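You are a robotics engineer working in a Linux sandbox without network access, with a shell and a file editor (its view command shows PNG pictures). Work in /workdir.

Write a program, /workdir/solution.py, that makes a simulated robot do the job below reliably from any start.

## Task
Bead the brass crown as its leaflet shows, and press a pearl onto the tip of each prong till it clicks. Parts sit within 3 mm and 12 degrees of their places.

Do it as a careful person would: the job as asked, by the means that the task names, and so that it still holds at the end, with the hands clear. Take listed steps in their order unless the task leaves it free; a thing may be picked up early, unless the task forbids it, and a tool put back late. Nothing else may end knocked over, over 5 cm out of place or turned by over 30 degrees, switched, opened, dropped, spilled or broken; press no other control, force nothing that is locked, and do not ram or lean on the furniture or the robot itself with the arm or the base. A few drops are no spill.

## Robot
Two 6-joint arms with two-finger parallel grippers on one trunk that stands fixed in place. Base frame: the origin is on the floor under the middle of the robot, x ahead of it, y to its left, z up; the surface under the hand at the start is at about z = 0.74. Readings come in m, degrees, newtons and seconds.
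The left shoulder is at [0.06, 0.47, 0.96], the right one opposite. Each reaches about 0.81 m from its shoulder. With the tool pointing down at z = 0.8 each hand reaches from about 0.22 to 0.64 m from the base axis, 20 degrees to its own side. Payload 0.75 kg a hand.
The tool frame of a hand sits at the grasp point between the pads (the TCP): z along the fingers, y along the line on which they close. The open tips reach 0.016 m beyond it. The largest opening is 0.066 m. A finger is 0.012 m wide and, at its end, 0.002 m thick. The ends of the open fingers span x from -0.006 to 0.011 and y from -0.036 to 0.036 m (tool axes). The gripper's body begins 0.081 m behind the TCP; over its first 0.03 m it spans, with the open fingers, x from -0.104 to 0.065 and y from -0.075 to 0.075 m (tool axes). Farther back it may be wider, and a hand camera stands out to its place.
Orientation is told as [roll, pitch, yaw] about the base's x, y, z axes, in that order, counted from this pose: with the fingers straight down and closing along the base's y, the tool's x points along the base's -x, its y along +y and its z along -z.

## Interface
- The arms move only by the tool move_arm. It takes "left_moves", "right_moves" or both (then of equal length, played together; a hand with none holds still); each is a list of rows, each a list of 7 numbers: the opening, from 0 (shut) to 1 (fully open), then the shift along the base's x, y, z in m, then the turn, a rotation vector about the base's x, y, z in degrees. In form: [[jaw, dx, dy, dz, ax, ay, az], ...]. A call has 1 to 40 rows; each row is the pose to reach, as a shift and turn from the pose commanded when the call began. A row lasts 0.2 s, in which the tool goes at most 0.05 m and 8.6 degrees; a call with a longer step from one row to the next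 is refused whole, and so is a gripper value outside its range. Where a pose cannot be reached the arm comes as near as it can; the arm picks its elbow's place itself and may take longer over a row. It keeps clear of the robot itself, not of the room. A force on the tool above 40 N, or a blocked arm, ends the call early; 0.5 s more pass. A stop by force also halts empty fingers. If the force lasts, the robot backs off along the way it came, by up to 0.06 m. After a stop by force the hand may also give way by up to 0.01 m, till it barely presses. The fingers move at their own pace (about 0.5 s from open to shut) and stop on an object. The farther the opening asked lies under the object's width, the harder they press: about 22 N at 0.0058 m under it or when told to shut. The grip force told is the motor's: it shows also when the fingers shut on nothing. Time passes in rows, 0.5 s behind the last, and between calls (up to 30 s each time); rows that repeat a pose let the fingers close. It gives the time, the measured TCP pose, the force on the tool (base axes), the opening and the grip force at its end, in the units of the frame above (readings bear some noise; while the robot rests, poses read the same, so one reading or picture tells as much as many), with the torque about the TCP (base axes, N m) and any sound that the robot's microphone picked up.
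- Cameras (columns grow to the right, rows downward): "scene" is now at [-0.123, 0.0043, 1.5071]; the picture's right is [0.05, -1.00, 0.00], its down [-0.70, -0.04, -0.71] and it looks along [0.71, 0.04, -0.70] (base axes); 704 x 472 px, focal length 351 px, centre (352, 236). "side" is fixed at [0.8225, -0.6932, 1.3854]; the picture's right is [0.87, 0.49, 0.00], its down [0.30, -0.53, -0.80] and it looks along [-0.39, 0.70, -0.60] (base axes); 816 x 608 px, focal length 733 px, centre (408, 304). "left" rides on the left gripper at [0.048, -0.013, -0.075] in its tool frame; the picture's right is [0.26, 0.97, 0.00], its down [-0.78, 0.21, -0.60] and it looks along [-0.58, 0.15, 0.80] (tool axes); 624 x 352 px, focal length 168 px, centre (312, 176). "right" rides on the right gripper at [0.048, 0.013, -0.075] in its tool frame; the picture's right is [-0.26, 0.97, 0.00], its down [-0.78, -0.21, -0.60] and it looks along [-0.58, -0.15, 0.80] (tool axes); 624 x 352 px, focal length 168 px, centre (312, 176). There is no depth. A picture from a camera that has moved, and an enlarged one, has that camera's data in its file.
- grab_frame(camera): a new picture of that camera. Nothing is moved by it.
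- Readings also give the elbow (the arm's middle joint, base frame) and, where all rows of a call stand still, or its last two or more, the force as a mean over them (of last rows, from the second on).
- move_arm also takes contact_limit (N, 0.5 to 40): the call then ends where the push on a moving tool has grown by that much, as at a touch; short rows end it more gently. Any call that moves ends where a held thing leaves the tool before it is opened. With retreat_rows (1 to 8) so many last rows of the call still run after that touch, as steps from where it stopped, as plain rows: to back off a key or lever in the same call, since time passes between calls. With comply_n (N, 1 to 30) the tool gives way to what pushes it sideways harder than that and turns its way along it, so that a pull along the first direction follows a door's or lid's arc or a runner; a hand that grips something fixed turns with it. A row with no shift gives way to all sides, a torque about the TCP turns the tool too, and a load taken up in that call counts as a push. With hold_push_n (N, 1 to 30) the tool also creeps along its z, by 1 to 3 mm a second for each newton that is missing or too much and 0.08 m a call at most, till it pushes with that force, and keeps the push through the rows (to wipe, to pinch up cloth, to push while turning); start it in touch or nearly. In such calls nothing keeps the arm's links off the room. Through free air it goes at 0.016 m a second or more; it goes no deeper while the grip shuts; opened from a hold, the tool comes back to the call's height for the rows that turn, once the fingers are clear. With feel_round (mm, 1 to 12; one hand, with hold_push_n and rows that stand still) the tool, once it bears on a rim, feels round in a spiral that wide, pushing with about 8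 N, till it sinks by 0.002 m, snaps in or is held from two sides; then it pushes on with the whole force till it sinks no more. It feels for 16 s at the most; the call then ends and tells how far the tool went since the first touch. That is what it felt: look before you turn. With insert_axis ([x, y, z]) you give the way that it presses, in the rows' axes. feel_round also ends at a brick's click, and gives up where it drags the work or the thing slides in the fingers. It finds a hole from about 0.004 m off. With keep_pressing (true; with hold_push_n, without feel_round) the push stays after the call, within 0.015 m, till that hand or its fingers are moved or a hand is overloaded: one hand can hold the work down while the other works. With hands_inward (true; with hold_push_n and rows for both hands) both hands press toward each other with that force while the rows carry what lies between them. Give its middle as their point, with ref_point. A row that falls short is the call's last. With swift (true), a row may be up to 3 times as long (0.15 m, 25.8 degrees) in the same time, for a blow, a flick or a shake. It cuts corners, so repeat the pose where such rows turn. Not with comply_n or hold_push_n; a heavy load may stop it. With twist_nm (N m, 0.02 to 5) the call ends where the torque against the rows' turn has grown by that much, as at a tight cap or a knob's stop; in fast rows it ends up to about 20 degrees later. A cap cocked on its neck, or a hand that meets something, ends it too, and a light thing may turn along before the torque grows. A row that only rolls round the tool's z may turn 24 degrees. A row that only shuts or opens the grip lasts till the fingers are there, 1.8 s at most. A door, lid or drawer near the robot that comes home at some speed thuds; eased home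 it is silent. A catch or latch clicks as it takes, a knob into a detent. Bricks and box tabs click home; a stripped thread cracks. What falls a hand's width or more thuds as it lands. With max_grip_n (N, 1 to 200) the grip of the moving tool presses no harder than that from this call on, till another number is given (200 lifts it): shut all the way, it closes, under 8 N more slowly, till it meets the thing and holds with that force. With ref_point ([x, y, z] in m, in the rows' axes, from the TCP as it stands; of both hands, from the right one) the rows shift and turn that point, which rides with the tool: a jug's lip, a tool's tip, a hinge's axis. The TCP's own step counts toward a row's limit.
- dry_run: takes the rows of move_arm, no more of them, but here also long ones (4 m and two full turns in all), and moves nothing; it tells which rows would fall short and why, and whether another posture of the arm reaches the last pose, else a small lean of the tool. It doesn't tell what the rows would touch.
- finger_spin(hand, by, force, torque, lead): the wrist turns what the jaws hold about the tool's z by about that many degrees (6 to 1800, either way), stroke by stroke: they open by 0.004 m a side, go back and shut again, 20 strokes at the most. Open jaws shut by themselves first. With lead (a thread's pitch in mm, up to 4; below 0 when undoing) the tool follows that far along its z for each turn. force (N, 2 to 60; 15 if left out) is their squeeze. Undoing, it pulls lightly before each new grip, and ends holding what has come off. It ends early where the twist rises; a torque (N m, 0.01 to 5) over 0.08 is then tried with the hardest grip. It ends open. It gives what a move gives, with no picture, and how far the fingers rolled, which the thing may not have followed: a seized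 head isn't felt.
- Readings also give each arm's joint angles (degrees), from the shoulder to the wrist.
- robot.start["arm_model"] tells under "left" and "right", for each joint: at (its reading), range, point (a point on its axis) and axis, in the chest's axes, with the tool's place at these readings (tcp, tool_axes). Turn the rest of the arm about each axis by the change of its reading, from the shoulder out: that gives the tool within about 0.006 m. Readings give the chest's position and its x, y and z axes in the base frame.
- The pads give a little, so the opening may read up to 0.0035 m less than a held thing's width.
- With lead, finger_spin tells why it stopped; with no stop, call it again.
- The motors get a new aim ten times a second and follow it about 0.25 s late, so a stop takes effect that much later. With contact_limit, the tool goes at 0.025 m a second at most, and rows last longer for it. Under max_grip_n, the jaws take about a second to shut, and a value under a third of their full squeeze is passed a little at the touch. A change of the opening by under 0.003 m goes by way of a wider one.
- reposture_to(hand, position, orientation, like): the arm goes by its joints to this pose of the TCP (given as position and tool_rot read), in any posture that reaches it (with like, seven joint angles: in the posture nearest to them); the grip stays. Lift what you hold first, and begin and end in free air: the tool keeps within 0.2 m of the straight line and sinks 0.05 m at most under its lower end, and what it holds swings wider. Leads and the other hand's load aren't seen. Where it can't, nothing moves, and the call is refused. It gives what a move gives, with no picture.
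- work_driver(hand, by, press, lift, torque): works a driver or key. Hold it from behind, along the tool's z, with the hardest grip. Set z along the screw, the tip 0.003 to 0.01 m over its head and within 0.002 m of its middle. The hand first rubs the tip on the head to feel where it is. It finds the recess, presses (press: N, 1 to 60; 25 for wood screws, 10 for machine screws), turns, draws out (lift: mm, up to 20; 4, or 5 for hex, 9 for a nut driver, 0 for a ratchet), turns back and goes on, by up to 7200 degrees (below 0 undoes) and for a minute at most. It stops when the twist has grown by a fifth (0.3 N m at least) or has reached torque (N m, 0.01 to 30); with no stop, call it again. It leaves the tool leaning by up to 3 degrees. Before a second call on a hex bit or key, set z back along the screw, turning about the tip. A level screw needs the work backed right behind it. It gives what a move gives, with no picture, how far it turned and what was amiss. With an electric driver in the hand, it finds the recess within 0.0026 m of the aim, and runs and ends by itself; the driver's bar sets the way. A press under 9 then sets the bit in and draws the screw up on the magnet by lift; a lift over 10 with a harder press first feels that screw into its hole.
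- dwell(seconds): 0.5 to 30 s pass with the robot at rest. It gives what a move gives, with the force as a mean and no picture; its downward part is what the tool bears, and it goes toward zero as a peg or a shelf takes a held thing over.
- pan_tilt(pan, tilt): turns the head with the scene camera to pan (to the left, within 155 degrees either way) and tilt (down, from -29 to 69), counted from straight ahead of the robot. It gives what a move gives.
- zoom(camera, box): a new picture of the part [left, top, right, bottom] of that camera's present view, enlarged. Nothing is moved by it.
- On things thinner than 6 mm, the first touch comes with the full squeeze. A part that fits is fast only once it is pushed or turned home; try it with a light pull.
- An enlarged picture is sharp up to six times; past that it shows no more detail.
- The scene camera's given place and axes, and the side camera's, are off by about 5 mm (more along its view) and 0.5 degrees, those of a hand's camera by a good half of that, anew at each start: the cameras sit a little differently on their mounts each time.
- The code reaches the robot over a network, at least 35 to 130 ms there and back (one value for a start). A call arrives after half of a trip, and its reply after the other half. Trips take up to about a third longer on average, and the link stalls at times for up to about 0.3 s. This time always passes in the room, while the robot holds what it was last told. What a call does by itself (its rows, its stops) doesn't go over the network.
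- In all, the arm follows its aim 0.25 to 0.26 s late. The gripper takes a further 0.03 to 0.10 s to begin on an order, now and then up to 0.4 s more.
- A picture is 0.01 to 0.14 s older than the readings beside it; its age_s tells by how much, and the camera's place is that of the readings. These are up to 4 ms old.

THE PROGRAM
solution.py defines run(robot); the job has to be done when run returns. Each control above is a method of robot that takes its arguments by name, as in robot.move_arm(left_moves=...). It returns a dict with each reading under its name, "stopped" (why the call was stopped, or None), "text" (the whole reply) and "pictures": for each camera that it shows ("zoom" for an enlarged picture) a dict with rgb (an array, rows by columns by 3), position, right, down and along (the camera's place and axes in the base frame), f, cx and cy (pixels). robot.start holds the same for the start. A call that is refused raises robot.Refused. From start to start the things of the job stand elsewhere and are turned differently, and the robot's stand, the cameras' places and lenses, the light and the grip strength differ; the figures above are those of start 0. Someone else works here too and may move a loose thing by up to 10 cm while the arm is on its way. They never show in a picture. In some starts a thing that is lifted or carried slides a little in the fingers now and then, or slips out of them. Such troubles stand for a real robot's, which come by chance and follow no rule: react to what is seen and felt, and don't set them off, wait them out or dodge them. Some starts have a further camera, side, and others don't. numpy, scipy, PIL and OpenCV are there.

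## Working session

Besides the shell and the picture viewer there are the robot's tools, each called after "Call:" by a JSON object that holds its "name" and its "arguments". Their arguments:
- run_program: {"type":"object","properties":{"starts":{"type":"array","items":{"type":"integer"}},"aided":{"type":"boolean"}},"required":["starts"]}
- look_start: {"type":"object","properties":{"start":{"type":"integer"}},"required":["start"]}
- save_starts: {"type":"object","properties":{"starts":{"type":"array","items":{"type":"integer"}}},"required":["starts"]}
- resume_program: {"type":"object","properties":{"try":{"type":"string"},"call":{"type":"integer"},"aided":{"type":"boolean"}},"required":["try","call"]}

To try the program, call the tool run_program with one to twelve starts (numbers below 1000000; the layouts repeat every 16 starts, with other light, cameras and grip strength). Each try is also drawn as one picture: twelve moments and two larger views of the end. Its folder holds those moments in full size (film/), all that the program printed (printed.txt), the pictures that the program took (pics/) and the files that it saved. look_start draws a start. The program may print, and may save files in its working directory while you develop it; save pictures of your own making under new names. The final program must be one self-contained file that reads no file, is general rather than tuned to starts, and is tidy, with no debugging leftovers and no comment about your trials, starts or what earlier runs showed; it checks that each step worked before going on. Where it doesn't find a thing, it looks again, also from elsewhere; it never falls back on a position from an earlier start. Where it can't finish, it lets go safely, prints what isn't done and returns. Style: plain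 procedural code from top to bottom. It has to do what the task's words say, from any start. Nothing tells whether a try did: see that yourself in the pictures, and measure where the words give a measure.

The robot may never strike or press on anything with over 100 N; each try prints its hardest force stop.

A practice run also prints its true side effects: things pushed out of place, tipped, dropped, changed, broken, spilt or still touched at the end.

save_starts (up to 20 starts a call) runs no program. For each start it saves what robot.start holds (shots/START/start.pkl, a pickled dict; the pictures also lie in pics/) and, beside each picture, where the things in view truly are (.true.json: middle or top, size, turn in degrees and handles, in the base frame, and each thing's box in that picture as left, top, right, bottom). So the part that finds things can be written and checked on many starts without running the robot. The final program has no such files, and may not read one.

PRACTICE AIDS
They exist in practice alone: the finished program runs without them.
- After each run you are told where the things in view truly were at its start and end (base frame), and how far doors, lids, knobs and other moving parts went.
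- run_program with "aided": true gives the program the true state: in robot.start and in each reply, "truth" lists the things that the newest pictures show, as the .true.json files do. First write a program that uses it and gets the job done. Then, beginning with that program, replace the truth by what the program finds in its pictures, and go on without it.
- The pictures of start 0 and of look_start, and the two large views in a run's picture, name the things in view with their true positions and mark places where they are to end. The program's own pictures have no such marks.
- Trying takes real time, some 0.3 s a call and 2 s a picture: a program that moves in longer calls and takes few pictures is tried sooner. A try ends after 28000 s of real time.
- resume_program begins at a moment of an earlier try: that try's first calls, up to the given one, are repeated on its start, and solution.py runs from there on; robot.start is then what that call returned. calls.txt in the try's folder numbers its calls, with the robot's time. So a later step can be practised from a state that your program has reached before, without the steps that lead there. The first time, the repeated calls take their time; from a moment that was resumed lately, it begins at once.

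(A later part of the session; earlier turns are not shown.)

```bash
cd /workdir && cat src/p1_arm.py && cat src/dev.py
```

```text
# ---------------------------------------------------------------- geometry

def unit(v):
    return v / np.linalg.norm(v, axis=-1, keepdims=True)


def turn(axis, angle):
    """Rotation by an angle in radians about coordinate axis 0, 1 or 2."""
    i, j = (axis + 1) % 3, (axis + 2) % 3
    matrix = np.eye(3)
    matrix[i, i] = matrix[j, j] = np.cos(angle)
    matrix[j, i] = np.sin(angle)
    matrix[i, j] = -matrix[j, i]
    return matrix


def yaw_of(axes):
    return np.arctan2(axes[1, 0], axes[0, 0])


def spin(vector):
    return Rotation.from_rotvec(vector).as_matrix()


def spin_between(start, end):
    return Rotation.from_matrix(end @ start.T).as_rotvec()


def leaning(heading, tilt):
    """Axes of a hand that points down, leaning by tilt toward a compass heading."""
    return turn(2, np.radians(heading)) @ turn(1, -np.radians(tilt)) @ TOOL_DOWN


def shoulder(arm):
    return np.array([0.06, 0.47 * arm["side"], 0.96])


def bearing(arm, point):
    offset = point - shoulder(arm)
    return np.degrees(np.arctan2(offset[1], offset[0]))


def chain(arm, joints):
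    """TCP position, tool axes and Jacobian (per degree) in a posture."""
    signs = np.where(np.array(JOINT_AXES) == 1, 1, -arm["side"])
    angles = np.radians(signs * joints - [0, 0, 90, 0, 0, 0])
    point, axes, pivots, hinges = shoulder(arm), np.eye(3), [], []
    for axis, sign, angle, link in zip(JOINT_AXES, signs, angles, LINKS):
        pivots.append(point)
        hinges.append(sign * axes[:, axis])
        axes = axes @ turn(axis, angle)
        point = point + axes @ link
    jacobian = np.hstack([np.cross(hinges, point - np.array(pivots)), hinges]).T
    return point, axes @ WRIST_TO_TOOL, np.radians(jacobian)


def hand_pose(arm, joints):
    """Where the toe is, and the hand's axes, after calibration."""
    point, axes, _ = chain(arm, joints)
    return point + axes @ arm["toe"], axes @ arm["twist"]


def posture(arm, toe, axes):
    """Joint angles that give the hand this pose, or None where it is out of reach."""
    tool = axes @ arm["twist"].T
    wrist = toe - tool @ (arm["toe"] + LINKS[5, 0] * UP) - shoulder(arm)
    out, span = np.hypot(*wrist[:2]), np.linalg.norm(wrist)
    upper, fore = np.linalg.norm(LINKS[1]), LINKS[2, 0]
    if not 0.15 < span < upper + fore - 0.008:
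        return None
    rise = np.arctan2(wrist[2], out) + np.arccos((upper**2 + span**2 - fore**2) / (2 * upper * span))
    lift = np.arctan2(LINKS[1, 2], LINKS[1, 0]) - rise
    droop = -np.arctan2(wrist[2] - upper * np.sin(rise), out - upper * np.cos(rise))
    swing = np.arctan2(wrist[1], wrist[0])
    rest = (turn(2, swing) @ turn(1, droop)).T @ tool @ WRIST_TO_TOOL.T
    roll = (np.arctan2(rest[1, 0], -rest[2, 0]) + np.pi / 2) % np.pi - np.pi / 2
    rest = turn(0, -roll) @ rest
    pitch = np.arctan2(-rest[2, 0], rest[0, 0])
    twirl = np.arctan2(-rest[1, 2], rest[1, 1])
    side = arm["side"]
    joints = np.degrees([-side * swing, lift, droop - lift + np.pi / 2, -side * roll, pitch, -side * twirl])
    return joints if np.all((joints > JOINT_LOW) & (joints < JOINT_HIGH)) else None


def posture_near(arm, joints, toe, axes):
    """The posture next to the given one that brings the toe to a point, about in these axes."""
    weights = np.array([1000, 1000, 1000, 60, 60, 60])
    start = joints
    for _ in range(8):
        now, now_axes = hand_pose(arm, joints)
        error = np.r_[toe - now, spin_between(now_axes, axes)] * weights
        rows = np.vstack([chain(arm, joints)[2] * weights[:, None], 0.06 * np.eye(6)])
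        joints = joints + np.linalg.lstsq(rows, np.r_[error, 0.06 * (start - joints)], rcond=None)[0]
    return joints


def toe_of(arm):
    return hand_pose(arm, arm["now"])[0]


def shifted(arm, joints, shift):
    toe, axes = hand_pose(arm, joints)
    return posture_near(arm, joints, toe + shift, axes)


# ---------------------------------------------------------------- moving the soft arms

def read_pose(reply, name):
    axes = Rotation.from_euler("xyz", reply[name + "_tool_rot"], degrees=True).as_matrix()
    return np.array(reply[name + "_position"]), axes @ TOOL_DOWN


def take_readings(cell, reply):
    """Store a reply's readings; the coarse joint angles are sharpened by the finer pose."""
    weights = np.r_[[12000] * 3, [1150] * 3]
    for name, arm in cell["arms"].items():
        if name + "_position" not in reply:
            continue
        joints = np.delete(reply[name + "_joint angles"], 2)
        point, axes = read_pose(reply, name)
        now, now_axes, jacobian = chain(arm, joints)
        error = np.r_[point - now, spin_between(now_axes, axes)] * weights
        rows = np.vstack([jacobian * weights[:, None], 33 * np.eye(6)])
        arm["now"] = joints + np.linalg.lstsq(rows, np.r_[error, np.zeros(6)], rcond=None)[0]
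        arm["gap"] = reply[name + "_finger_gap"]
    cell["heard"] += " " + str(reply.get("heard") or "")
    cell["reply"] = reply  #dbg


def lead(arm, joints, way):
    """How far a command must lie off a posture to bear the weight and beat friction one way."""
    point, _, jacobian = chain(arm, joints)
    far = (np.hypot(*(point - shoulder(arm))[:2]) - 0.35) / 0.33
    sag = -np.degrees(jacobian[2]) * [0, 0, 1.17, 1.5, 1.5, 0] + [0, 0.5 + 0.85 * far, 0, 0, 0, 0]
    band = np.array([0.17, 0.5 + 0.5 * far, 0.4, 0.3, 0.2, 0.25])
    return band * way - sag


def anchor(cell, arm, joints):
    """Go to a posture by the joints, so that the arm's command is known exactly again."""
    aim = joints + lead(arm, joints, 0)
    point, axes, _ = chain(arm, aim)
    angles = Rotation.from_matrix(axes @ TOOL_DOWN).as_euler("xyz", degrees=True)
    try:
        take_readings(cell, cell["robot"].reposture_to(
            hand=arm["name"], position=point.tolist(), orientation=angles.tolist(),
            like=np.insert(aim, 2, 0).tolist()))
        arm["aim"] = aim
    except cell["robot"].Refused:
        say("REFUSED")  #dbg
        arm["aim"] = arm["now"] + lead(arm, arm["now"], 0)


def rows_between(arm, start, end, pace, turning):
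    """How many rows lie between two postures, at so many metres and radians to a row."""
    (a, a_axes, _), (b, b_axes, _) = chain(arm, start), chain(arm, end)
    return max(np.linalg.norm(b - a) / pace, np.linalg.norm(spin_between(a_axes, b_axes)) / turning)


def play(cell, arm, aims, jaw=None):
    """Send joint commands as rows. Tells whether all of them were played."""
    arm["jaw"] = arm["jaw"] if jaw is None else jaw
    aims = [aim for a, b in zip([arm["aim"]] + aims, aims)
            for aim in np.linspace(a, b, int(rows_between(arm, a, b, 0.04, 0.12)) + 2)[1:]]
    for first in range(0, len(aims), 40):
        start, start_axes, _ = chain(arm, arm["aim"])
        rows = []
        for aim in aims[first:first + 40]:
            point, axes, _ = chain(arm, aim)
            rows.append(np.r_[arm["jaw"], point - start, np.degrees(spin_between(start_axes, axes))].tolist())
        before = arm["now"], arm["aim"]  #dbg
        reply = cell["robot"].move_arm(**{arm["name"] + "_moves": rows})
        take_readings(cell, reply)
        arm["aim"] = aim
        note("play", hand=arm["name"], before=before, aims=aims[first:first + 40], now=arm["now"])  #dbg
        if reply["stopped"] or "out of reach" in reply["text"]:
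            say("stopped:", reply["stopped"], reply["text"][:300])  #dbg
            anchor(cell, arm, arm["now"])
            return False
    if abs(arm["now"][3] - arm["aim"][3]) > 2.5 + 25 / max(abs(arm["now"][4]), 2):
        say("wrist drift", arm["now"], arm["aim"])  #dbg
        anchor(cell, arm, arm["now"])
    return True


def stretch(arm, start, end, pace):
    """Postures along a smooth joint move, about one pace of the hand apart."""
    length = max(rows_between(arm, start, end, pace, 0.08), np.abs(end - start).max() / 9, abs(end[0] - start[0]) / 2.4)
    steps = np.linspace(0, 1, int(1.15 * length) + 3)
    steps = np.sin(np.pi / 2 * steps)**2
    path = start + np.outer(steps, end - start)
    # The forearm and the hand don't turn against each other while the wrist is straight.
    bent = np.minimum(np.abs(path[1:, 4]), np.abs(path[:-1, 4])).clip(0.01, 8)**2
    bent = np.r_[0, np.cumsum(bent * np.diff(steps))]
    late = (bent / bent[-1] - steps) * (end[3] - start[3])
    return path + np.outer(late, [0, 0, 0, 1, 0, -1])


def move(cell, arm, goals, jaw=None, pace=0.025):
    """Lead the measured joints through these postures."""
    aims, start = [], arm["now"]
    for goal in goals:
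        way = np.sign(goal - start) * (np.abs(goal - start) > 0.02)
        aims += [joints + lead(arm, joints, way) for joints in stretch(arm, start, goal, pace)]
        start = goal
    return play(cell, arm, aims, jaw)


def glide(cell, arm, shift, pace):
    """Shift the hand along a straight line, one pace to a row."""
    count = int(np.linalg.norm(shift) / pace) + 1
    path = [shifted(arm, arm["now"], shift * min(k / count, 1)) for k in range(count + 2)]
    way = np.sign(path[-1] - path[0]) * (np.abs(path[-1] - path[0]) > 0.02)
    return play(cell, arm, [joints + lead(arm, joints, way) for joints in path])


def sway(cell, arm, pivot, axis, angle, force):
    """Turn the hand about an axis to one side, to the other and back, while it presses down."""
    toe, axes = hand_pose(arm, arm["now"])
    joints, aims = arm["now"], []
    for share in np.sin(np.linspace(0, 2 * np.pi, 25))[1:]:
        turned = spin(np.radians(share * angle) * axis)
        pose = pivot + turned @ (toe - pivot), turned @ axes
        if posture(arm, *pose) is not None:
            step = posture_near(arm, joints, *pose) - joints
            joints = joints + step
            push = np.degrees(np.degrees(chain(arm, joints)[2][2]) * force / STIFFNESS)
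            aims.append(joints + lead(arm, joints, np.sign(step) * (np.abs(step) > 0.02)) - push)
    return play(cell, arm, aims)


def set_jaw(cell, arm, jaw, rows=3):
    """Open or shut the fingers while every joint rests in the middle of its friction."""
    return play(cell, arm, [arm["now"] + lead(arm, arm["now"], 0)] * rows, jaw)


def nudge(arm, error, measure):
    """The joint step that best removes an error of the toe, given how joints stick and scatter."""
    jacobian = chain(arm, arm["now"])[2][:, :5]
    effect = np.vstack([measure @ jacobian[:3], 14 * jacobian[3:]])
    wanted = np.r_[measure @ error, np.zeros(3)]
    best, best_cost = np.zeros(5), wanted @ wanted
    for used in itertools.product((False, True), repeat=5):
        used = np.array(used)
        if not used.any():
            continue
        step = np.zeros(5)
        step[used] = np.linalg.lstsq(effect[:, used], wanted, rcond=None)[0]
        real = np.sign(step) * np.maximum(np.abs(step), LEAST_STEP)
        cost = np.sum((effect @ real - wanted)**2) + np.sum((effect * STOP_SCATTER * used)**2)
        if cost < best_cost:
            best, best_cost = step, cost
    if not best.any():
        best = np.linalg.lstsq(effect, wanted, rcond=None)[0]
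    return np.r_[best, 0]


def settle(cell, arm, toe, directions, slack, tries=8):
    """Nudge the toe to a point till it is within the slack along each of three directions."""
    measure = directions / np.array(slack)[:, None]
    for attempt in range(tries + 1):
        error = toe - hand_pose(arm, arm["now"])[0]
        note("settle", hand=arm["name"], attempt=attempt, error=directions @ error, slack=slack)  #dbg
        if np.abs(measure @ error).max() <= 1:
            return True
        if attempt == tries or not move(cell, arm, [arm["now"] + nudge(arm, error, measure)]):
            return False


def hand_directions(arm):
    """Rows: level and ahead of the hand, level and along its closing line, and up."""
    across = unit(hand_pose(arm, arm["now"])[1][:, 1] * [1, 1, 0])
    return np.array([np.cross(across, UP), across, UP])


import pickle as _pk, time as _tm, traceback as _tb
_LOG = []
def note(tag, **kw): _LOG.append(dict(tag=tag, **kw))
_N = [0]
def say(*a):
    def f(x):
        if isinstance(x, np.ndarray): return '[' + ' '.join('%.1f' % (1000 * v) for v in x) + ']'
        if isinstance(x, (float, np.floating)): return '%.4f' % x
        return str(x)
    s = '%4d ' % _N[0] + ' '.join(map(f, a)); note('say', text=s)
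    with open('say.txt', 'a') as h: h.write(s + '\n')
    if a[0] in ('SETBACK', 'NOT SEEN', 'NO CLICK', 'NO SIGHT', 'REFUSED'): print(s)
class _W:
    def __init__(s, r): s._r = r; s.start = r.start; s.Refused = r.Refused; s.n = 0; s.truth = r.start.get('truth')
    def __getattr__(s, k):
        f = getattr(s._r, k)
        def g(**kw):
            t = _tm.time(); r = f(**kw); s.n += 1; _N[0] = s.n
            if r.get('truth') is not None: s.truth = r['truth']
            d = {a: b for a, b in r.items() if a != 'pictures'}
            d['pictures'] = {a: {x: y for x, y in b.items() if x != 'rgb'} for a, b in (r.get('pictures') or {}).items()}
            _LOG.append(dict(tag='call', n=s.n, name=k, kw=kw, r=d, wall=_tm.time() - t))
            return r
        return g
_run = run
def run(robot):
    np.set_printoptions(suppress=True, precision=4, linewidth=200)
    t = _tm.time()
    try: _run(_W(robot))
    except Exception: print(_tb.format_exc())
    finally: _pk.dump(_LOG, open('log.pkl', 'wb')); print('wall %.0f cpu %.0f' % (_tm.time() - t, _tm.process_time()))
```

```bash
cd /workdir && cat src/p4_survey.py && cat expR.py expL.py expcommon.py
```

```text
# ---------------------------------------------------------------- surveying the table

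def from_above(views, colour, height):
    """How much each millimetre of a level plane over the table looks like a colour."""
    x, y = np.meshgrid(GRID_X, GRID_Y, indexing="ij")
    likeness = np.zeros(x.shape, np.float32)
    for view in views:
        pixels = project(view, np.dstack([x, y, np.full(x.shape, TABLE + height)]))
        shown = np.all((pixels > 0) & (pixels < view["hidden"].shape[::-1]), axis=-1)
        likeness = np.maximum(likeness, sample(view["maps"][colour], pixels) * shown)
    return likeness


def tray_ring(inset, spacing):
    """Points around a tray, so far inside its outer edge."""
    corners = (TRAY_HALF - inset) * np.array([[1, 1, 0], [-1, 1, 0], [-1, -1, 0], [1, -1, 0], [1, 1, 0]])
    return np.vstack([np.linspace(a, b, int(np.linalg.norm(b - a) / spacing), endpoint=False)
                      for a, b in zip(corners, corners[1:])])


def find_trays(cell, views):
    """Update the poses of the trays to the left and right of the crown, by their wooden rims."""
    levels = [(cv2.GaussianBlur(from_above(views, "wood", height), (0, 0), 1), tray_ring(inset, 0.008))
              for height, inset in ((0.002, 0.001), (0.011, 0.0015), (0.011, 0.0065))]
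    for name, side in SIDES.items():
        axes, middle = cell["trays"].get(name, (np.eye(3), cell["stand"] + [0, 0.25 * side, 0]))
        best = np.r_[middle[:2], yaw_of(axes)]
        for step, counts in ((0.004, (15, 20, 9)), (0.0007, (6, 6, 5))):
            guesses = best + np.array(list(itertools.product(*[range(-n, n + 1) for n in counts]))) * step * [1, 1, 9]
            x, y, yaw = guesses.T[..., None]
            scores = 0
            for wood, ring in levels:
                rows = x + ring[:, 0] * np.cos(yaw) - ring[:, 1] * np.sin(yaw) - GRID_X[0]
                columns = y + ring[:, 0] * np.sin(yaw) + ring[:, 1] * np.cos(yaw) - GRID_Y[0]
                scores = scores + sample(wood, 1000 * np.dstack([columns, rows]) + 0.5).mean(1) / len(levels)
            best = guesses[scores.argmax()]
        note("trays", best=scores.max())  #dbg
        if scores.max() > 0.45:
            cell["trays"][name] = turn(2, best[2]), np.r_[best[:2], TABLE]
            cell["homes"].setdefault(name, cell["trays"][name])


def floor_at(cell, point):
    """The height of what a part would stand on here."""
    if np.linalg.norm((point - cell["stand"])[:2]) < STAND_RADIUS:
        return TABLE + STAND_HEIGHT
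    for axes, middle in cell["trays"].values():
        if np.all(np.abs((point - middle) @ axes)[:2] < TRAY_HALF[:2]):
            return TABLE + TRAY_FLOOR
    return TABLE


def blobs(view, kind):
    """Pixels at which a round patch of a part's colour and size stands out from its ground."""
    height, width = view["hidden"].shape
    size = 1000 * part_radius(kind) * pixels_per_mm(view, onto_level(view, np.array([width, height]) / 2, TABLE))
    likeness = 4 * np.log(view["maps"][kind] + 1) if kind == "pearl" else view["maps"][kind]
    soft = cv2.GaussianBlur(likeness, (0, 0), 0.2 * size)
    steps = [np.rint(1.6 * size * turn(2, angle)[:2, 0]).astype(int) for angle in np.radians(np.arange(0, 360, 30))]
    around = np.sort([np.roll(soft, step, (0, 1)) for step in steps], axis=0)[-3]
    contrast = cv2.GaussianBlur(likeness, (0, 0), 0.45 * size) - around
    peaks = (contrast == cv2.dilate(contrast, np.ones((15, 15)))) & (contrast > (0.08 if kind == "pearl" else 0.3))
    return np.argwhere(peaks)[np.argsort(-contrast[peaks])][:40, ::-1] + 0.5


def candidates(cell, view, kind):
    """Every patch of a picture that may be a loose part of a kind, scored by how like one it is."""
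    found, half = [], UP * part_height(kind) / 2
    for pixel in blobs(view, kind):
        guess = onto_level(view, pixel, TABLE + 0.003 + half[2])
        if not (0.22 < guess[0] < cell["stand"][0] + 0.165 and abs(guess[1]) < 0.6):
            continue
        level = floor_at(cell, guess) + half[2]
        pose, share = fit_part(view, kind, (np.eye(3), onto_level(view, pixel, level) - half), (3, 3, 1))
        pixel = project(view, pose[1] + half)
        middle = onto_level(view, pixel, level)
        size = np.linalg.norm(middle - view["eye"]) / np.linalg.norm(pose[1] + half - view["eye"])
        inner = pixel + np.array([[[0, 0], [3, 3], [-3, 3], [3, -3], [-3, -3], [0, 5], [5, 0], [-5, 0]]])
        score = share * np.median(sample(view["maps"]["white" if kind == "pearl" else kind], inner)) - abs(np.log(size))
        score -= 0.1 * (level > TABLE + STAND_HEIGHT)
        score -= 0.15 * sum(np.linalg.norm(place - middle + half) < 0.008 for place in cell["empty"])
        if not on_crown(cell, view, middle):
            found.append(dict(kind=kind, foot=middle - half, score=score))
    return found


def shows_clearly(part):
    """Glints look like pearls and brass like the yellow bead, so these two need a higher score."""
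    return part["score"] > (0.47 if part["kind"] in ("pearl", "yellow") else 0.35)


def lacking(cell, kind):
    """How many parts of a kind are still to go onto the crown."""
    return sum(list(step.values()).count(kind) for step in STEPS) - sum(stack.count(kind) for stack in cell["stacks"])


def surplus(cell, parts, kind):
    return sum(part["kind"] == kind for part in parts) - lacking(cell, kind)


def credible(cell, found):
    """Of the candidates, best first: all clear ones, and faint ones only to make up the number."""
    parts = []
    for part in sorted(found, key=lambda part: -part["score"]):
        needed = part["score"] > 0.25 and surplus(cell, parts, part["kind"]) < 0
        if (shows_clearly(part) or needed) and all(np.linalg.norm(part["foot"] - other["foot"]) > 0.012 for other in parts):
            parts.append(part)
    return parts


def on_crown(cell, view, point):
    """Whether a point lies on the line of sight to one of the parts that are already threaded."""
    return any(np.linalg.norm(np.cross(foot + UP * part_height(kind) / 2 - point, unit(point - view["eye"]))) < 0.007
               for kind, foot in threaded(cell, cell["crown"]))


def threaded(cell, crown):
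    """The kind and the foot of every part on the prongs."""
    return [(kind, seat(crown, prong, stack[:k])) for prong, stack in enumerate(cell["stacks"])
            for k, kind in enumerate(stack)]


def seat(crown, prong, stack):
    return crown[1] + crown[0] @ (CUPS[prong] + UP * sum(part_height(kind) - 0.0003 for kind in stack))


def prong_tip(crown, prong):
    return crown[1] + crown[0] @ (CUPS[prong] + UP * PRONG_LENGTHS[prong])


def posts(points, radius, top):
    """Obstacles are upright cylinders: rows of x, y, radius and the height of the top."""
    points = np.reshape(points, (-1, 3))
    return np.column_stack([points[:, :2], np.full(len(points), radius), np.broadcast_to(top, len(points))])


def find_furniture(cell, views):
    """The trays, the cloth pouches, the crown's stand and the leaflet behind it, as obstacles."""
    pieces = [posts(cell["stand"], STAND_RADIUS, TABLE + STAND_HEIGHT)]
    for name, (axes, middle) in cell["trays"].items():
        pieces.append(posts(tray_ring(0.004, 0.004) @ axes.T + middle, 0.0042, TABLE + TRAY_RIM))
        pieces.append(posts(np.array(TRAY_PINS[name]) @ axes.T + middle, 0.0005, TABLE + TRAY_FLOOR + 0.004))
    cloth = np.maximum(from_above(views, "teal", 0.003), from_above(views, "purple", 0.003)) > 0.5
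    rows, columns = 8 * np.argwhere(cv2.erode(cloth.astype(np.uint8), np.ones((7, 7)))[::8, ::8]).T
    behind = GRID_X[rows] > cell["stand"][0] + 0.09
    pieces.append(posts(np.c_[GRID_X[rows], GRID_Y[columns], 0 * rows][behind], 0.005, TABLE + 0.025))
    for height, across in itertools.product(np.arange(0.03, 0.25, 0.04), np.arange(-0.26, 0.27, 0.02)):
        pieces.append(posts(cell["stand"] + [0.16 + 0.4 * height, across, 0], 0.015, TABLE + height))
    return np.vstack(pieces)


def survey(cell):
    """With both arms out of the way, map the table from the head."""
    for arm in cell["arms"].values():
        rest(cell, arm)
    views = [snap(cell, "scene", list(itertools.product((0.28, 0.78), (y - 0.2, y + 0.2), [TABLE])), 0)
             for y in (0.38, 0, -0.38)]
    find_trays(cell, views)
    cell["furniture"] = find_furniture(cell, views)
    cell["parts"] = credible(cell, [part for view in views for kind in PROFILES for part in candidates(cell, view, kind)])
    say("survey", " ".join(p["kind"][:2] + "%d" % (100 * p["score"]) for p in cell["parts"]))  #dbg
    note("survey", parts=[dict(p) for p in cell["parts"]], trays=dict(cell["trays"]), furniture=cell["furniture"], crown=cell["crown"], stand=cell["stand"])  #dbg


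def search_by_hand(cell):
    """While parts are missing from the map, look over the table with the hands' cameras."""
    for arm, (x, y) in itertools.product(cell["arms"].values(), ((0.63, 0.12), (0.63, 0.38), (0.42, 0.38), (0.42, 0.12))):
        clear = list(filter(shows_clearly, cell["parts"]))
        missing = [kind for kind in PROFILES if surplus(cell, clear, kind) < 0]
        place = np.array([x, y * arm["side"], TABLE])
        toe = place - 0.19 * unit((place - shoulder(arm)) * [1, 1, 0]) + 0.15 * UP
        joints = posture(arm, toe, leaning(bearing(arm, place), -10))
        if missing and joints is not None and travel(cell, arm, joints, 1):
            view = snap(cell, arm["name"], place, 0.14)
            hide_hand(view, arm)
            found = [part for kind in missing for part in candidates(cell, view, kind)
                     if all(np.linalg.norm(part["foot"] - other["foot"]) > 0.025 for other in clear)]
            say("search", arm["name"], place, *[(p["kind"], p["foot"].round(3), round(float(p["score"]), 2)) for p in found if p["score"] > 0.3])  #dbg
            cell["parts"] = credible(cell, cell["parts"] + found)

def run(robot):
    cell = fresh(robot) if START is None else restore(robot, START)
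    part = min((p for p in cell["parts"] if p["kind"] == "red"), key=lambda p: -p["foot"][2])
    taxes, middle = cell["trays"]["left"]
    pin = min([middle + taxes @ pin - part["foot"] for pin in TRAY_PINS["left"]], key=np.linalg.norm) * [1, 1, 0]
    arm = cell["arms"]["left"]
    def truth(): return min([t for t in robot.truth if t["name"].startswith("red")], key=lambda t: np.linalg.norm(np.array(t["centre"]) - part["foot"]))
    def red():
        t = truth(); return "t%d %s y%d" % (t["tilt"], (1000 * np.array(t["centre"]) - [500, 100, 750]).round().astype(int), t["yaw"])
    b = bearing(arm, part["foot"]); a = np.degrees(np.arctan2(pin[1], pin[0]))
    say("pin", pin, "dir %d bearing %d" % (a, b))
    for mode in MODES:
        heading = b + np.clip((a + mode - b) % 180 - 90, -62, 62)
        for tilt in range(4, 50, 2):
            offset = 0.0097 * UP + leaning(heading, tilt) @ np.array([GX, 0, GZ])
            if all(posture(arm, part["foot"] + offset + [0.012, -0.006, z], leaning(heading, tilt)) is not None for z in (0, 0.035)): break
        grip = dict(arm=arm, heading=heading, tilt=tilt, foot=part["foot"], jaw=0.5, offset=offset, joints=posture(arm, part["foot"] + offset, leaning(heading, tilt)))
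        foot = reach_for(cell, part, grip)
        if foot is None: return
        set_jaw(cell, arm, 0, rows=4)
        toe, axes = hand_pose(arm, arm["now"]); held = first = axes.T @ (foot - toe) * [1, 0, 1]
        say("mode", mode, "heading %d tilt %d" % (heading, tilt), "gap", arm["gap"], cell["reply"]["left_grip_force"], red())
        glide(cell, arm, 0.006 * UP, 0.003)
        t = 0; out = []; rise = last = None; slipped = False
        for wait in [2, 3, 5, 10] + [20] * 17:
            z = toe_of(arm)[2]
            take_readings(cell, robot.dwell(seconds=wait)); t += wait
            F = cell["reply"]["left_mean force"][2]
            T, A = hand_pose(arm, arm["now"])
            view = snap(cell, "left", T + A @ held + 0.01 * UP, 0.04)
            (_, f), share = fit_part(view, "red", (np.eye(3), T + A @ held), (3, 1, 0.3), sizes=(0,))
            held = A.T @ (f - T); last, rise = rise, T[2] - z
            if wait < 20 and t != 20: rise = None
            say("  %d" % t, "h %.1f" % (1000 * (T[2] - toe[2])), "F %.1f" % F, "slip", held - first, "%.2f" % share, red())
            if np.linalg.norm(held - first) > 0.005 or not holding(arm, "red"): slipped = True; break
            if t > 40 and rise > 0.6 * last + 0.0008: say("JUMP"); break
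        snap(cell, "left", T + A @ held + 0.01 * UP, 0.09)
        if not slipped: return
        lower_to_rest(cell, arm, "red")
        let_go(cell, arm, 0.45)
        take_stock(cell)
        part = min((p for p in cell["parts"] if p["kind"] == "red"), key=lambda p: np.linalg.norm(p["foot"] - part["foot"]))
def run(robot):
    cell = fresh(robot) if START is None else restore(robot, START)
    for attempt in range(7):
        pinned = [p for p in cell["parts"] if p["kind"] in KINDS and pin_under(cell, p)]
        if not pinned: break
        say("PIN", pin_under(cell, pinned[0])[1], "dragged", cell["trays"]["left"][1] - cell["homes"]["left"][1])
        plan = plan_loosening(cell, pinned[0])
        if plan["cost"] == np.inf: break
        carry_out(cell, plan)
        take_stock(cell)
    say("END", len(pinned), "dragged", cell["trays"]["left"][1] - cell["homes"]["left"][1])
    print(attempt, len(pinned), [(t["centre"], t["tilt"]) for t in robot.truth if t["name"].split()[0] in KINDS])

import pickle, glob
STIFFNESS = np.array([43, 265, 227, 10.4, 37, 10.4])
def pushing(arm, joints, force):
    return np.degrees(np.degrees(chain(arm, joints)[2][:3]).T @ force / STIFFNESS)

def tell(cell, tag, arm, toe, name="red"):
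    t = [t for t in cell["robot"].truth or [] if t["name"].startswith(name)]
    t = min(t, key=lambda t: np.linalg.norm(np.array(t["centre"]) - toe), default={})
    say(tag, toe_of(arm) - toe, "gap", arm["gap"], t.get("centre"), "tilt", t.get("tilt"), "yaw", t.get("yaw"), t.get("foot_top_z"), cell.get("F"))

def look(cell, arm, scene=False):
    cell["F"] = cell["reply"].get(arm["name"] + "_force")
    snap(cell, arm["name"], toe_of(arm), 0.035)
    if scene: snap(cell, "scene", cell["trays"]["left"][1], 0.13)

def restore(robot, start):
    cell = pickle.load(open(sorted(glob.glob(f"/workdir/runs/*_start{start}/cell.pkl"))[0], "rb"))
    cell["robot"] = robot
    for k, v in dict(homes=dict(cell["trays"]), empty=[], loosened=[], unseen=[], unclicked=[]).items(): cell.setdefault(k, v)
    return cell

def fresh(robot):
    cell = dict(robot=robot, arms={name: new_arm(robot.start, name) for name in SIDES},
                stacks=[[] for _ in CUPS], busy=None, heard="", trays={}, homes={}, empty=[], loosened=[], failed=[], unseen=[], unclicked=[])
    take_readings(cell, robot.start)
    assert get_ready(cell)
    pickle.dump({k: v for k, v in cell.items() if k not in ("robot", "reply")}, open("cell.pkl", "wb"))
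    say("ready")
    return cell
```

```bash
cd /workdir && cat src/p2_vision.py && cat src/p3_setup.py
```

```text
# ---------------------------------------------------------------- pictures

def picture_axes(picture):
    u, _, v = np.linalg.svd(np.array([picture["right"], picture["down"], picture["along"]]).T)
    return u @ v


def camera(cell, name):
    """The calibrated pose and the lens of a camera as it stands now."""
    if name == "scene":
        return dict(cell["head"])
    arm = cell["arms"][name]
    point, axes, _ = chain(arm, arm["now"])
    return dict(arm["optics"], eye=point + axes @ arm["eye"], axes=axes @ arm["lens"])


def project(view, points):
    local = (points - view["eye"]) @ view["axes"]
    return view["f"] * local[..., :2] / np.maximum(local[..., 2:], 1e-3) + view["centre"]


def pixels_per_mm(view, points):
    return view["f"] / np.maximum((points - view["eye"]) @ view["axes"][:, 2], 1e-3) / 1000


def onto_level(view, pixels, height):
    """Where the rays through these pixels meet a level plane."""
    flat = (pixels - view["centre"]) / view["f"]
    rays = np.concatenate([flat, np.ones_like(flat[..., :1])], axis=-1) @ view["axes"].T
    return view["eye"] + rays * (height - view["eye"][2]) / np.minimum(rays[..., 2:], -1e-3)


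def snap(cell, name, points, margin):
    """An enlarged picture that shows these points with a margin around them."""
    whole = camera(cell, name)
    points = np.reshape(points, (-1, 3))
    pixels, pad = project(whole, points), 1000 * margin * pixels_per_mm(whole, points)[:, None]
    low, high, size = (pixels - pad).min(0), (pixels + pad).max(0), 2 * whole["centre"]
    span = size * np.clip(((high - low) / size).max(), 1 / 6, 1)
    low = np.clip((low + high - span) / 2, 0, size - span)
    reply = cell["robot"].zoom(camera=name, box=np.r_[low, low + span].tolist())
    take_readings(cell, reply)
    picture = reply["pictures"]["zoom"]
    view = dict(camera(cell, name), rgb=picture["rgb"], f=picture["f"],
                centre=np.array([picture["cx"], picture["cy"]]))
    note("snap", name=name, view=dict(view, rgb=None), truth=reply.get("truth"), arm=dict(cell["arms"].get(name, {})), n=cell["robot"].n)  #dbg
    return prepared(view)


def ramp(values, low, high):
    return np.clip((values - low) / (high - low), 0, 1)


def prepared(view):
    """Add a smoothed picture, and maps of how much each pixel looks like each colour."""
    smooth = cv2.GaussianBlur(view["rgb"].astype(np.float32), (0, 0), 0.7)
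    hue, sat, val = cv2.split(cv2.cvtColor(smooth / 255, cv2.COLOR_RGB2HSV))

    def tint(middle, half, soft):
        return ramp(-np.abs((hue - middle + 180) % 360 - 180), -half - soft, -half)

    view["smooth"] = smooth
    view["hidden"] = np.zeros(hue.shape, np.float32)
    view["maps"] = {
        "brass": np.maximum(tint(49, 13, 6) * ramp(sat + 0.25 * ramp(val, 0.9, 1), 0.27, 0.42),
                            tint(55, 15, 10) * ramp(val, 0.96, 0.99)),
        "red": tint(354, 14, 10) * ramp(sat, 0.2, 0.55),
        "green": tint(142, 26, 14) * ramp(sat, 0.2, 0.5),
        "blue": tint(222, 15, 12) * ramp(sat, 0.25, 0.62),
        "yellow": tint(52, 10, 8) * ramp(sat, 0.2, 0.55),
        "orange": tint(23, 8, 6) * ramp(sat, 0.55, 0.7),
        "purple": tint(277, 22, 8) * ramp(sat, 0.25, 0.4),
        "teal": tint(185, 14, 6) * ramp(sat, 0.36, 0.5),
        "wood": tint(29, 11, 6) * ramp(sat, 0.2, 0.32),
        "white": ramp(-sat, -0.36, -0.2) * ramp(val, 0.3, 0.45),
        "finger": ramp(-val, -0.55, -0.4) * ramp(-sat, -0.4, -0.25),
        "pearl": (smooth * np.float32([1, 1.05, 1.2])).min(2) / 25,
    }
    return view


def sample(image, pixels):
    pixels = (pixels - 0.5).astype(np.float32)
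    return cv2.remap(image, pixels[..., 0], pixels[..., 1], cv2.INTER_LINEAR, borderMode=cv2.BORDER_REPLICATE)


def in_sight(view, pixels):
    height, width = view["hidden"].shape
    inside = np.all((pixels > 3) & (pixels < [width - 3, height - 3]), axis=-1)
    return inside & (sample(view["hidden"], pixels[None])[0] < 0.1)


def hide(view, body):
    """Mark the pixels of a convex body, so that no other outline is sought there."""
    hull = cv2.convexHull(project(view, body).clip(-5000, 5000).astype(np.int32))
    cv2.fillConvexPoly(view["hidden"], hull, 1.0)
    cv2.polylines(view["hidden"], [hull], True, 1.0, 7)


# ---------------------------------------------------------------- models and their outlines

def silhouette(view, body, pose, count):
    """Points along the outline of a convex body, and their outward normals in the picture."""
    pixels = project(view, body @ pose[0].T + pose[1])
    ring = cv2.convexHull(pixels.astype(np.float32), returnPoints=False)[:, 0]
    ring = np.r_[ring, ring[0]]
    sides = np.diff(pixels[ring], axis=0)
    run = np.r_[0, np.cumsum(np.linalg.norm(sides, axis=1))]
    marks = (np.arange(count) + 0.5) / count * run[-1]
    points = np.column_stack([np.interp(marks, run, body[ring, k]) for k in range(3)])
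    return points, unit(sides[np.searchsorted(run, marks) - 1][:, ::-1] * [1, -1])


def part_body(kind):
    """Points on a part's surface, counted from the middle of its underside."""
    heights, radii = np.array(PROFILES[kind]) / 1000
    angles = np.radians(np.arange(0, 360, 10))
    return np.column_stack([np.outer(radii, np.cos(angles)).ravel(), np.outer(radii, np.sin(angles)).ravel(),
                            np.repeat(heights, len(angles))])


def part_height(kind):
    return PROFILES[kind][0][-1] / 1000


def part_radius(kind):
    return max(PROFILES[kind][1]) / 1000


def part_outline(view, pose, kind):
    points, normals = silhouette(view, part_body(kind), pose, 72)
    return points, normals, np.full(len(points), kind)


def finger_bodies(gap):
    return [(FINGER + [0, gap / 2, 0]) * [1, side, 1] for side in (1, -1)]


def finger_outline(view, pose, gap):
    points, normals = map(np.vstack, zip(*[silhouette(view, body, pose, 220) for body in finger_bodies(gap)]))
    near = points[:, 2] > -0.016
    return points[near], normals[near], np.full(near.sum(), "finger")


def crown_outline(view, pose, _=None):
    """Points on the edges of the crown's gems, band, cups and prongs."""
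    eye = (view["eye"] - pose[1]) @ pose[0]
    pieces = []

    def add(points, outward, across, colour):
        pieces.append((points, outward, np.cross(outward, across), np.full(len(points), colour)))

    circle = np.radians(np.arange(0, 360, 30))
    for gem in range(72):
        out = -np.array([np.cos(np.radians(5 * gem)), np.sin(np.radians(5 * gem)), 0])
        middle = 0.07586 * out - 0.01494 * UP
        sight = unit(eye - middle)
        if sight @ out > 0.35:
            side = unit(np.cross(sight, UP))
            rim = np.outer(np.cos(circle), side) + np.outer(np.sin(circle), np.cross(sight, side))
            foot = 0.985 * unit(rim - np.outer(rim @ out, out)) + 0.172 * out
            edge = np.where((rim @ out > 0.172)[:, None], rim, foot)
            add(middle + 0.00215 * edge, rim, sight, ("red", "white", "green", "white")[gem % 4])
    angles = np.radians(np.arange(0, 360, 2.5))
    out = np.c_[np.cos(angles), np.sin(angles), 0 * angles]
    out = out[np.abs(angles[:, None] - PRONG_ANGLES).min(1) > 0.13]
    facing = (unit((eye - RING * out)[:, :2]) * out[:, :2]).sum(1)
    add(0.07536 * out[facing > 0.3] - 0.0029 * UP, -out[facing > 0.3], UP, "brass")
    add(0.07623 * out[facing < -0.15] - 0.0029 * UP, out[facing < -0.15], UP, "brass")
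    for cup, length in zip(CUPS, PRONG_LENGTHS):
        sight = unit(eye - cup)
        side = unit(np.cross(sight, UP))
        shaft = cup + np.outer(np.arange(0.007, length - 0.002, 0.0017), UP)
        for sign in (1, -1):
            add(shaft + sign * 0.0012 * side, np.tile(sign * side, (len(shaft), 1)), sight, "brass")
        add(np.tile(cup + (length - 0.00015) * UP, (2, 1)), np.tile(UP, (2, 1)), sight, "brass")
        arc = np.radians([-70, -55, -40, 40, 55, 70])
        rim = np.outer(np.cos(arc), np.cross(side, UP)) + np.outer(np.sin(arc), side)
        add(cup + 0.00575 * rim, rim, UP, "brass")
    points, outward, along, colours = map(np.concatenate, zip(*pieces))

    def in_picture(direction):
        return np.subtract(*project(view, np.array([points + 1e-4 * direction, points]) @ pose[0].T + pose[1]))

    normals = unit(in_picture(along)[:, ::-1] * [1, -1])
    return points, normals * np.sign((normals * in_picture(outward)).sum(1))[:, None], colours


# ---------------------------------------------------------------- fitting models to pictures

def slide(view, outline, detail, pose, reach):
    """Slide a model across the picture to where most of its edges show. Gives pose and share."""
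    points, normals, colours = outline(view, pose, detail)
    points = points @ pose[0].T + pose[1]
    scale = np.median(pixels_per_mm(view, points))
    step = max(1, round(0.5 * scale))
    span = int(1000 * reach * scale / step)
    height, width = np.array(view["hidden"].shape) // step
    spots = (project(view, points) // step).astype(int) + span
    usable = np.all((spots >= 0) & (spots < [width + 2 * span, height + 2 * span]), axis=1)
    sectors = np.round(np.arctan2(normals[:, 1], normals[:, 0]) / np.radians(45)) % 8
    grid = np.dstack(np.meshgrid(np.arange(width), np.arange(height))) + 0.5

    def small(image):
        return cv2.resize(image[:height * step, :width * step], (width, height), interpolation=cv2.INTER_AREA)

    scores = np.zeros((2 * span + 1, 2 * span + 1), np.float32)
    for colour, sector in sorted(set(zip(colours[usable], sectors[usable]))):
        likeness = small(view["maps"][colour])
        across = max(1.2, 0.8 * scale / step) * turn(2, np.radians(45 * sector))[:2, 0]
        falls = np.clip(sample(likeness, grid - across) - sample(likeness, grid + across), 0, 1)
        falls = cv2.GaussianBlur(falls * (1 - small(view["hidden"])), (0, 0), 0.8)
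        falls = np.pad(falls, 2 * span)
        for column, row in spots[usable & (colours == colour) & (sectors == sector)]:
            scores += falls[row:row + 2 * span + 1, column:column + 2 * span + 1]
    off = np.linspace(-1, 1, 2 * span + 1)**2
    row, column = np.unravel_index((scores * (1 - 0.25 * (off + off[:, None]))).argmax(), scores.shape)
    shift = np.array([column - span, row - span, 0]) * step / scale / 1000
    return (pose[0], pose[1] + view["axes"] @ shift), scores[row, column] / len(points)


def find_edges(view, pixels, normals, colours, reach, scale):
    """Seek each outline point's edge along its normal. Gives the edges and which were found."""
    offsets = np.arange(-max(2, round(reach * scale)), max(2, round(reach * scale)) + 0.01, 0.5)

    def along(image, shift, chosen=slice(None)):
        return sample(image, pixels[chosen, None] + normals[chosen, None] * (offsets[:, None] + shift))

    contrast = np.linalg.norm(along(view["smooth"], 0.5) - along(view["smooth"], -0.5), axis=2)
    fall = np.zeros_like(contrast)
    for colour in set(colours):
        likeness, chosen = view["maps"][colour], colours == colour
        for depth in (max(2, 0.3 * scale), max(3, 0.7 * scale)):
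            fall[chosen] += (along(likeness, -depth, chosen) - along(likeness, depth, chosen)) / 2
    scores = contrast * ramp(fall, 0.15, 0.5) * np.exp(-0.5 * (offsets / (offsets[-1] + 1))**2)
    each = np.arange(len(pixels))
    window = np.clip(scores.argmax(1), 2, len(offsets) - 3)[:, None] + np.arange(-2, 3)
    peak = np.clip(window[each, contrast[each[:, None], window].argmax(1)], 1, len(offsets) - 2)
    before, top, after = (contrast[each, peak + k] for k in (-1, 0, 1))
    between = np.clip(0.5 * (before - after) / np.minimum(before - 2 * top + after, -1e-6), -1, 1)
    edges = pixels + normals * (offsets[peak] + 0.5 * between)[:, None]
    return edges, (scores.max(1) > 3) & (top >= before) & (top >= after) & in_sight(view, edges)


def fit(view, outline, detail, pose, free_turn, reaches=(2.5, 1.8, 1.2, 0.8, 0.6)):
    """Draw a model onto the edges next to it, seeking them within so many millimetres.

    free_turn (degrees) is about how far it may turn. Gives the pose, the number of outline
    points that lie on an edge, and the number that are in sight.
    """
    first = pose
    for reach in reaches:
        points, normals, colours = outline(view, pose, detail)
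        placed = points @ pose[0].T + pose[1]
        pixels, scale = project(view, placed), np.median(pixels_per_mm(view, placed))
        edges, found = find_edges(view, pixels, normals, colours, reach, scale)
        if found.sum() < 12:
            return pose, 0, len(points)
        middle = placed[found].mean(0)
        turned = spin_between(first[0], pose[0])

        def misfit(x):
            moved = (placed[found] - middle) @ spin(x[:3]).T + middle + x[3:]
            return np.r_[((project(view, moved) - edges[found]) * normals[found]).sum(1), 50 * x[3:]]

        x, noise = np.zeros(6), max(0.45, 0.2 * reach * scale)
        slopes = np.column_stack([misfit(d) - misfit(x) for d in 1e-6 * np.eye(6)]) / 1e-6
        hold = np.eye(3, 6) / np.radians(free_turn)
        for _ in range(6):
            errors = misfit(x)
            weights = 1 / np.sqrt(1 + (errors / noise)**2)
            x = x - np.linalg.lstsq(np.vstack([slopes * weights[:, None], hold]),
                                    np.r_[errors * weights, hold[:, :3] @ (x[:3] + turned)], rcond=None)[0]
        pose = spin(x[:3]) @ pose[0], spin(x[:3]) @ (pose[1] - middle) + middle + x[3:]
    good = np.abs(misfit(x)[:-3]) < max(1.0, 0.15 * scale)
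    view["fit"] = dict(pixels=pixels, edges=edges[found], good=good, errors=misfit(x)[:-3])  #dbg
    return pose, int(good.sum()), int(in_sight(view, pixels).sum())


def find_crown(view, pose, reach):
    """The crown's pose from a rough guess, trying other distances and turns, or None."""
    sight = unit(pose[1] - view["eye"])
    best, best_share = None, 0.45
    for depth, roll in itertools.product((0, -0.012, 0.012), (0, -2.5, 2.5)):
        guess = spin(np.radians(roll) * sight) @ pose[0], pose[1] + depth * sight
        guess, _ = slide(view, crown_outline, None, guess, reach)
        guess, good, seen = fit(view, crown_outline, None, guess, 3, (4, 3, 2.5, 1.8, 1.2, 0.8, 0.6))
        if good > max(80, best_share * seen):
            best, best_share = guess, good / seen
        if best_share > 0.66:
            break
    note("crownfit", pose=best, share=best_share, seen=seen)  #dbg
    return best


def fit_part(view, kind, pose, reaches=(1.5, 0.6, 0.25), sizes=range(-8, 9)):
    """Shift and size a part's outline till it runs along an edge all round, however faint.

    Gives the pose and the share of the visible outline that lies on an edge.
    """
    body, shades = part_body(kind), np.log(view["smooth"] + 30)
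    for reach in reaches:
        points, normals = silhouette(view, body, pose, 120)
        points = points @ pose[0].T + pose[1]
        pixels, scale = project(view, points), pixels_per_mm(view, points).mean()
        step = max(reach * scale / 8, 0.1)
        offsets = step * np.arange(-40, 41)
        rays = pixels[:, None] + normals[:, None] * offsets[:, None]

        def change(width):
            return np.linalg.norm(sample(shades, rays + normals[:, None] * width / 2)
                                  - sample(shades, rays - normals[:, None] * width / 2), axis=2)

        slope = change(max(1.0, step))
        around = np.mean([np.roll(slope, round(k / step), 1) for k in (-2.5, -1.5, 1.5, 2.5)], axis=0)
        scores = np.clip((slope - 0.6 * around) / (slope + 0.03), 0, 1) * ramp(slope, 0, 0.06)
        if kind != "pearl":
            scores *= 1 - 0.7 * sample(view["maps"][kind], rays + normals[:, None] * max(2.5, 0.3 * scale))
        seen = in_sight(view, pixels)
        if seen.sum() < 30:
            return pose, 0
        moves = np.array(list(itertools.product(range(-8, 9), range(-8, 9), sizes)))
        picks = np.rint(moves @ np.c_[normals, np.ones(120)][seen].T).astype(int) + 40
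        totals = scores[np.flatnonzero(seen), picks].mean(1)
        weights = np.clip(totals - 0.97 * totals.max(), 0, None) + 1e-9 * (totals == totals.max())
        right, down, growth = step * weights @ moves / weights.sum()
        middle = points.mean(0)
        spot = project(view, middle) + [right, down]
        depth = (middle - view["eye"]) @ view["axes"][:, 2]
        depth /= 1 + growth / ((pixels - pixels.mean(0)) * normals).sum(1).mean()
        goal = view["eye"] + depth * view["axes"] @ np.r_[(spot - view["centre"]) / view["f"], 1]
        pose = pose[0], pose[1] + goal - middle
    view["scores"] = scores  #dbg
    return pose, totals.max()


# ---------------------------------------------------------------- getting ready

def optics(picture):
    return dict(f=picture["f"], centre=np.array([picture["cx"], picture["cy"]]))


def new_arm(start, name):
    point, axes = read_pose(start, name)
    picture = start["pictures"][name]
    return dict(name=name, side=SIDES[name], jaw=1.0, errors=[], toe=TOE, twist=np.eye(3), optics=optics(picture),
                eye=axes.T @ (picture["position"] - point), lens=axes.T @ picture_axes(picture))


def rest_posture(arm):
    return posture(arm, np.array([0.3, 0.47 * arm["side"], 0.95]), leaning(0, 5))


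def aim_head(cell, tilt):
    cell["robot"].pan_tilt(pan=0, tilt=tilt)
    picture = cell["robot"].grab_frame(camera="scene")["pictures"]["scene"]
    cell["head"] = dict(optics(picture), eye=np.array(picture["position"]), axes=picture_axes(picture))


def calibrate_fingers(cell, arm, tilt):
    """Find where the fingertips truly are in the hand's own picture."""
    anchor(cell, arm, posture(arm, np.array([0.33, 0.3 * arm["side"], 0.93]), leaning(-25 * arm["side"], tilt)))
    toe, axes = hand_pose(arm, arm["now"])
    view = snap(cell, arm["name"], [toe + side * 0.034 * axes[:, 1] for side in (1, -1)], 0.016)
    point, tool, _ = chain(arm, arm["now"])
    pose, _ = slide(view, finger_outline, arm["gap"], (tool @ arm["twist"], point + tool @ arm["toe"]), 0.012)
    pose, good, seen = fit(view, finger_outline, arm["gap"], pose, 0.2, (4, 2.5, 1.5, 1, 0.6, 0.4))
    say("fingers", arm["name"], good, seen, tool.T @ (pose[1] - point) - TOE)  #dbg
    if good < max(50, 0.5 * seen):
        return False
    arm["toe"], arm["twist"] = tool.T @ (pose[1] - point), tool.T @ pose[0]
    return True


def hide_hand(view, arm):
    toe, axes = hand_pose(arm, arm["now"])
    for body in finger_bodies(arm["gap"]):
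        hide(view, body @ axes.T + toe)


def calibrate_head(cell, tilt):
    """Find the crown, and correct the head camera so that it sees it level and at its height."""
    aim_head(cell, tilt)
    ahead = np.array([0.57, 0, TABLE + CUP_HEIGHT])
    seen = find_crown(snap(cell, "scene", ahead, 0.19), (np.eye(3), ahead), 0.15)
    if seen is not None:
        seen = find_crown(snap(cell, "scene", seen[1], 0.09), seen, 0.01)
    if seen is None:
        return False
    head = cell["head"]
    level = spin(0.6 * np.cross(seen[0][:, 2], UP))
    middle = head["eye"] + level @ (seen[1] - head["eye"])
    sight = unit(middle - head["eye"])
    shift = (sight + UP * sight[2]) * (ahead[2] - middle[2]) / (2 * sight[2])
    head.update(axes=level @ head["axes"], eye=head["eye"] + shift)
    cell["crown"] = turn(2, yaw_of(seen[0])), middle + shift
    cell["stand"] = middle + shift
    return True


def calibrate_hand(cell, arm, tilt):
    """Look at the crown, and correct the hand so that it sees it where the head does."""
    axes, middle = cell["crown"]
    toe = middle - 0.09 * unit((middle - shoulder(arm)) * [1, 1, 0]) + 0.085 * UP
    travel(cell, arm, posture(arm, toe, leaning(bearing(arm, toe), tilt)))
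    view = snap(cell, arm["name"], middle + CUPS @ axes.T, 0.04)
    hide_hand(view, arm)
    seen = find_crown(view, cell["crown"], 0.03)
    if seen is None:
        return False
    point, tool, _ = chain(arm, arm["now"])
    for place, turned in (("toe", "twist"), ("eye", "lens")):
        moved = middle + axes @ seen[0].T @ (point + tool @ arm[place] - seen[1])
        arm[place], arm[turned] = tool.T @ (moved - point), tool.T @ axes @ seen[0].T @ tool @ arm[turned]
    return True
```

```bash
cd /workdir && cat t39.py && ls runs | tail -8 && for s in 42 58 69 53; do python3 t39.py 047_start$s 6 && cp pics/m.png pics/m$s.png; done; cat runs/047_start42/say.txt | tail -28
```

```text
from tools import *
import sys
Z=sorted(glob.glob(f'runs/{sys.argv[1]}/pics/*_zoom.png'))
Z=Z[-int(sys.argv[2]):]
ims=[cv2.resize(cv2.imread(z),(468,264),interpolation=cv2.INTER_AREA) for z in Z]
ims+=[0*ims[0]]*(-len(ims)%3)
cv2.imwrite('pics/m.png',np.vstack([np.hstack(ims[k:k+3]) for k in range(0,len(ims),3)]))
045_start0
046_start0
047_start16
047_start32
047_start42
047_start53
047_start58
047_start69
  13 survey pe85 pe84 pe78 pe78 pe78 pe76 pe75 pu69 gr67 re66 bl65 gr64 bl64 gr64 or63 re61 re60 ye56
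  18 ready
  18 pin [-5.6 -4.6 -0.0] dir -140 bearing -19
  20 see red [0.9 -2.1 -25.7]
  22 see red [-0.3 2.1 1.9]
  24 before grip [-0.6 -0.1 -0.3]
  25 mode 0 heading -50 tilt 8 gap 0.0175 33.5000 t3 [119 172   6] y-91
  28   2 h 3.7 F -8.6 slip [0.0 -0.1 0.0] 0.55 t3 [118 171  10] y-86
  30   5 h 4.8 F -8.1 slip [0.0 -0.1 0.0] 0.55 t3 [118 171  11] y-86
  32   10 h 6.3 F -7.0 slip [0.1 -0.1 0.1] 0.54 t1 [119 171  13] y-86
  34   20 h 8.7 F -5.7 slip [0.1 -0.1 0.1] 0.55 t1 [119 171  15] y-86
  36   40 h 12.6 F -4.0 slip [0.1 -0.1 0.1] 0.53 t2 [120 171  19] y-85
  38   60 h 14.4 F -2.4 slip [0.1 -0.2 0.1] 0.54 t2 [120 170  21] y-85
  40   80 h 15.6 F -1.7 slip [0.2 -0.2 0.2] 0.53 t2 [121 170  22] y-85
  42   100 h 16.0 F -1.2 slip [0.2 -0.2 0.2] 0.53 t2 [121 170  22] y-85
  44   120 h 16.1 F -0.9 slip [0.2 -0.2 0.2] 0.52 t2 [122 171  23] y-86
  46   140 h 16.3 F -0.7 slip [0.2 -0.2 0.2] 0.53 t2 [122 171  23] y-86
  48   160 h 16.3 F -0.7 slip [0.2 -0.2 0.2] 0.53 t2 [122 171  23] y-86
  50   180 h 16.3 F -0.6 slip [0.2 -0.2 0.2] 0.53 t2 [122 171  23] y-87
  52   200 h 16.3 F -0.5 slip [0.2 -0.2 0.2] 0.52 t2 [122 171  23] y-87
  54   220 h 16.3 F -0.6 slip [0.3 -0.2 0.2] 0.53 t2 [122 171  23] y-87
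  56   240 h 16.3 F -0.6 slip [0.3 -0.2 0.2] 0.52 t2 [122 171  23] y-87
  58   260 h 16.7 F -0.6 slip [0.2 -0.2 0.2] 0.51 t2 [122 171  23] y-87
  60   280 h 17.1 F -0.2 slip [0.2 -0.2 0.2] 0.49 t2 [122 171  24] y-87
  62   300 h 17.2 F -0.2 slip [0.2 -0.2 0.2] 0.50 t2 [122 170  24] y-87
  64   320 h 17.4 F -0.1 slip [0.2 -0.2 0.2] 0.50 t2 [122 170  24] y-87
  66   340 h 17.4 F -0.1 slip [0.2 -0.2 0.2] 0.49 t2 [122 170  24] y-87
  68   360 h 17.4 F -0.1 slip [0.2 -0.2 0.2] 0.50 t2 [122 170  24] y-87
```

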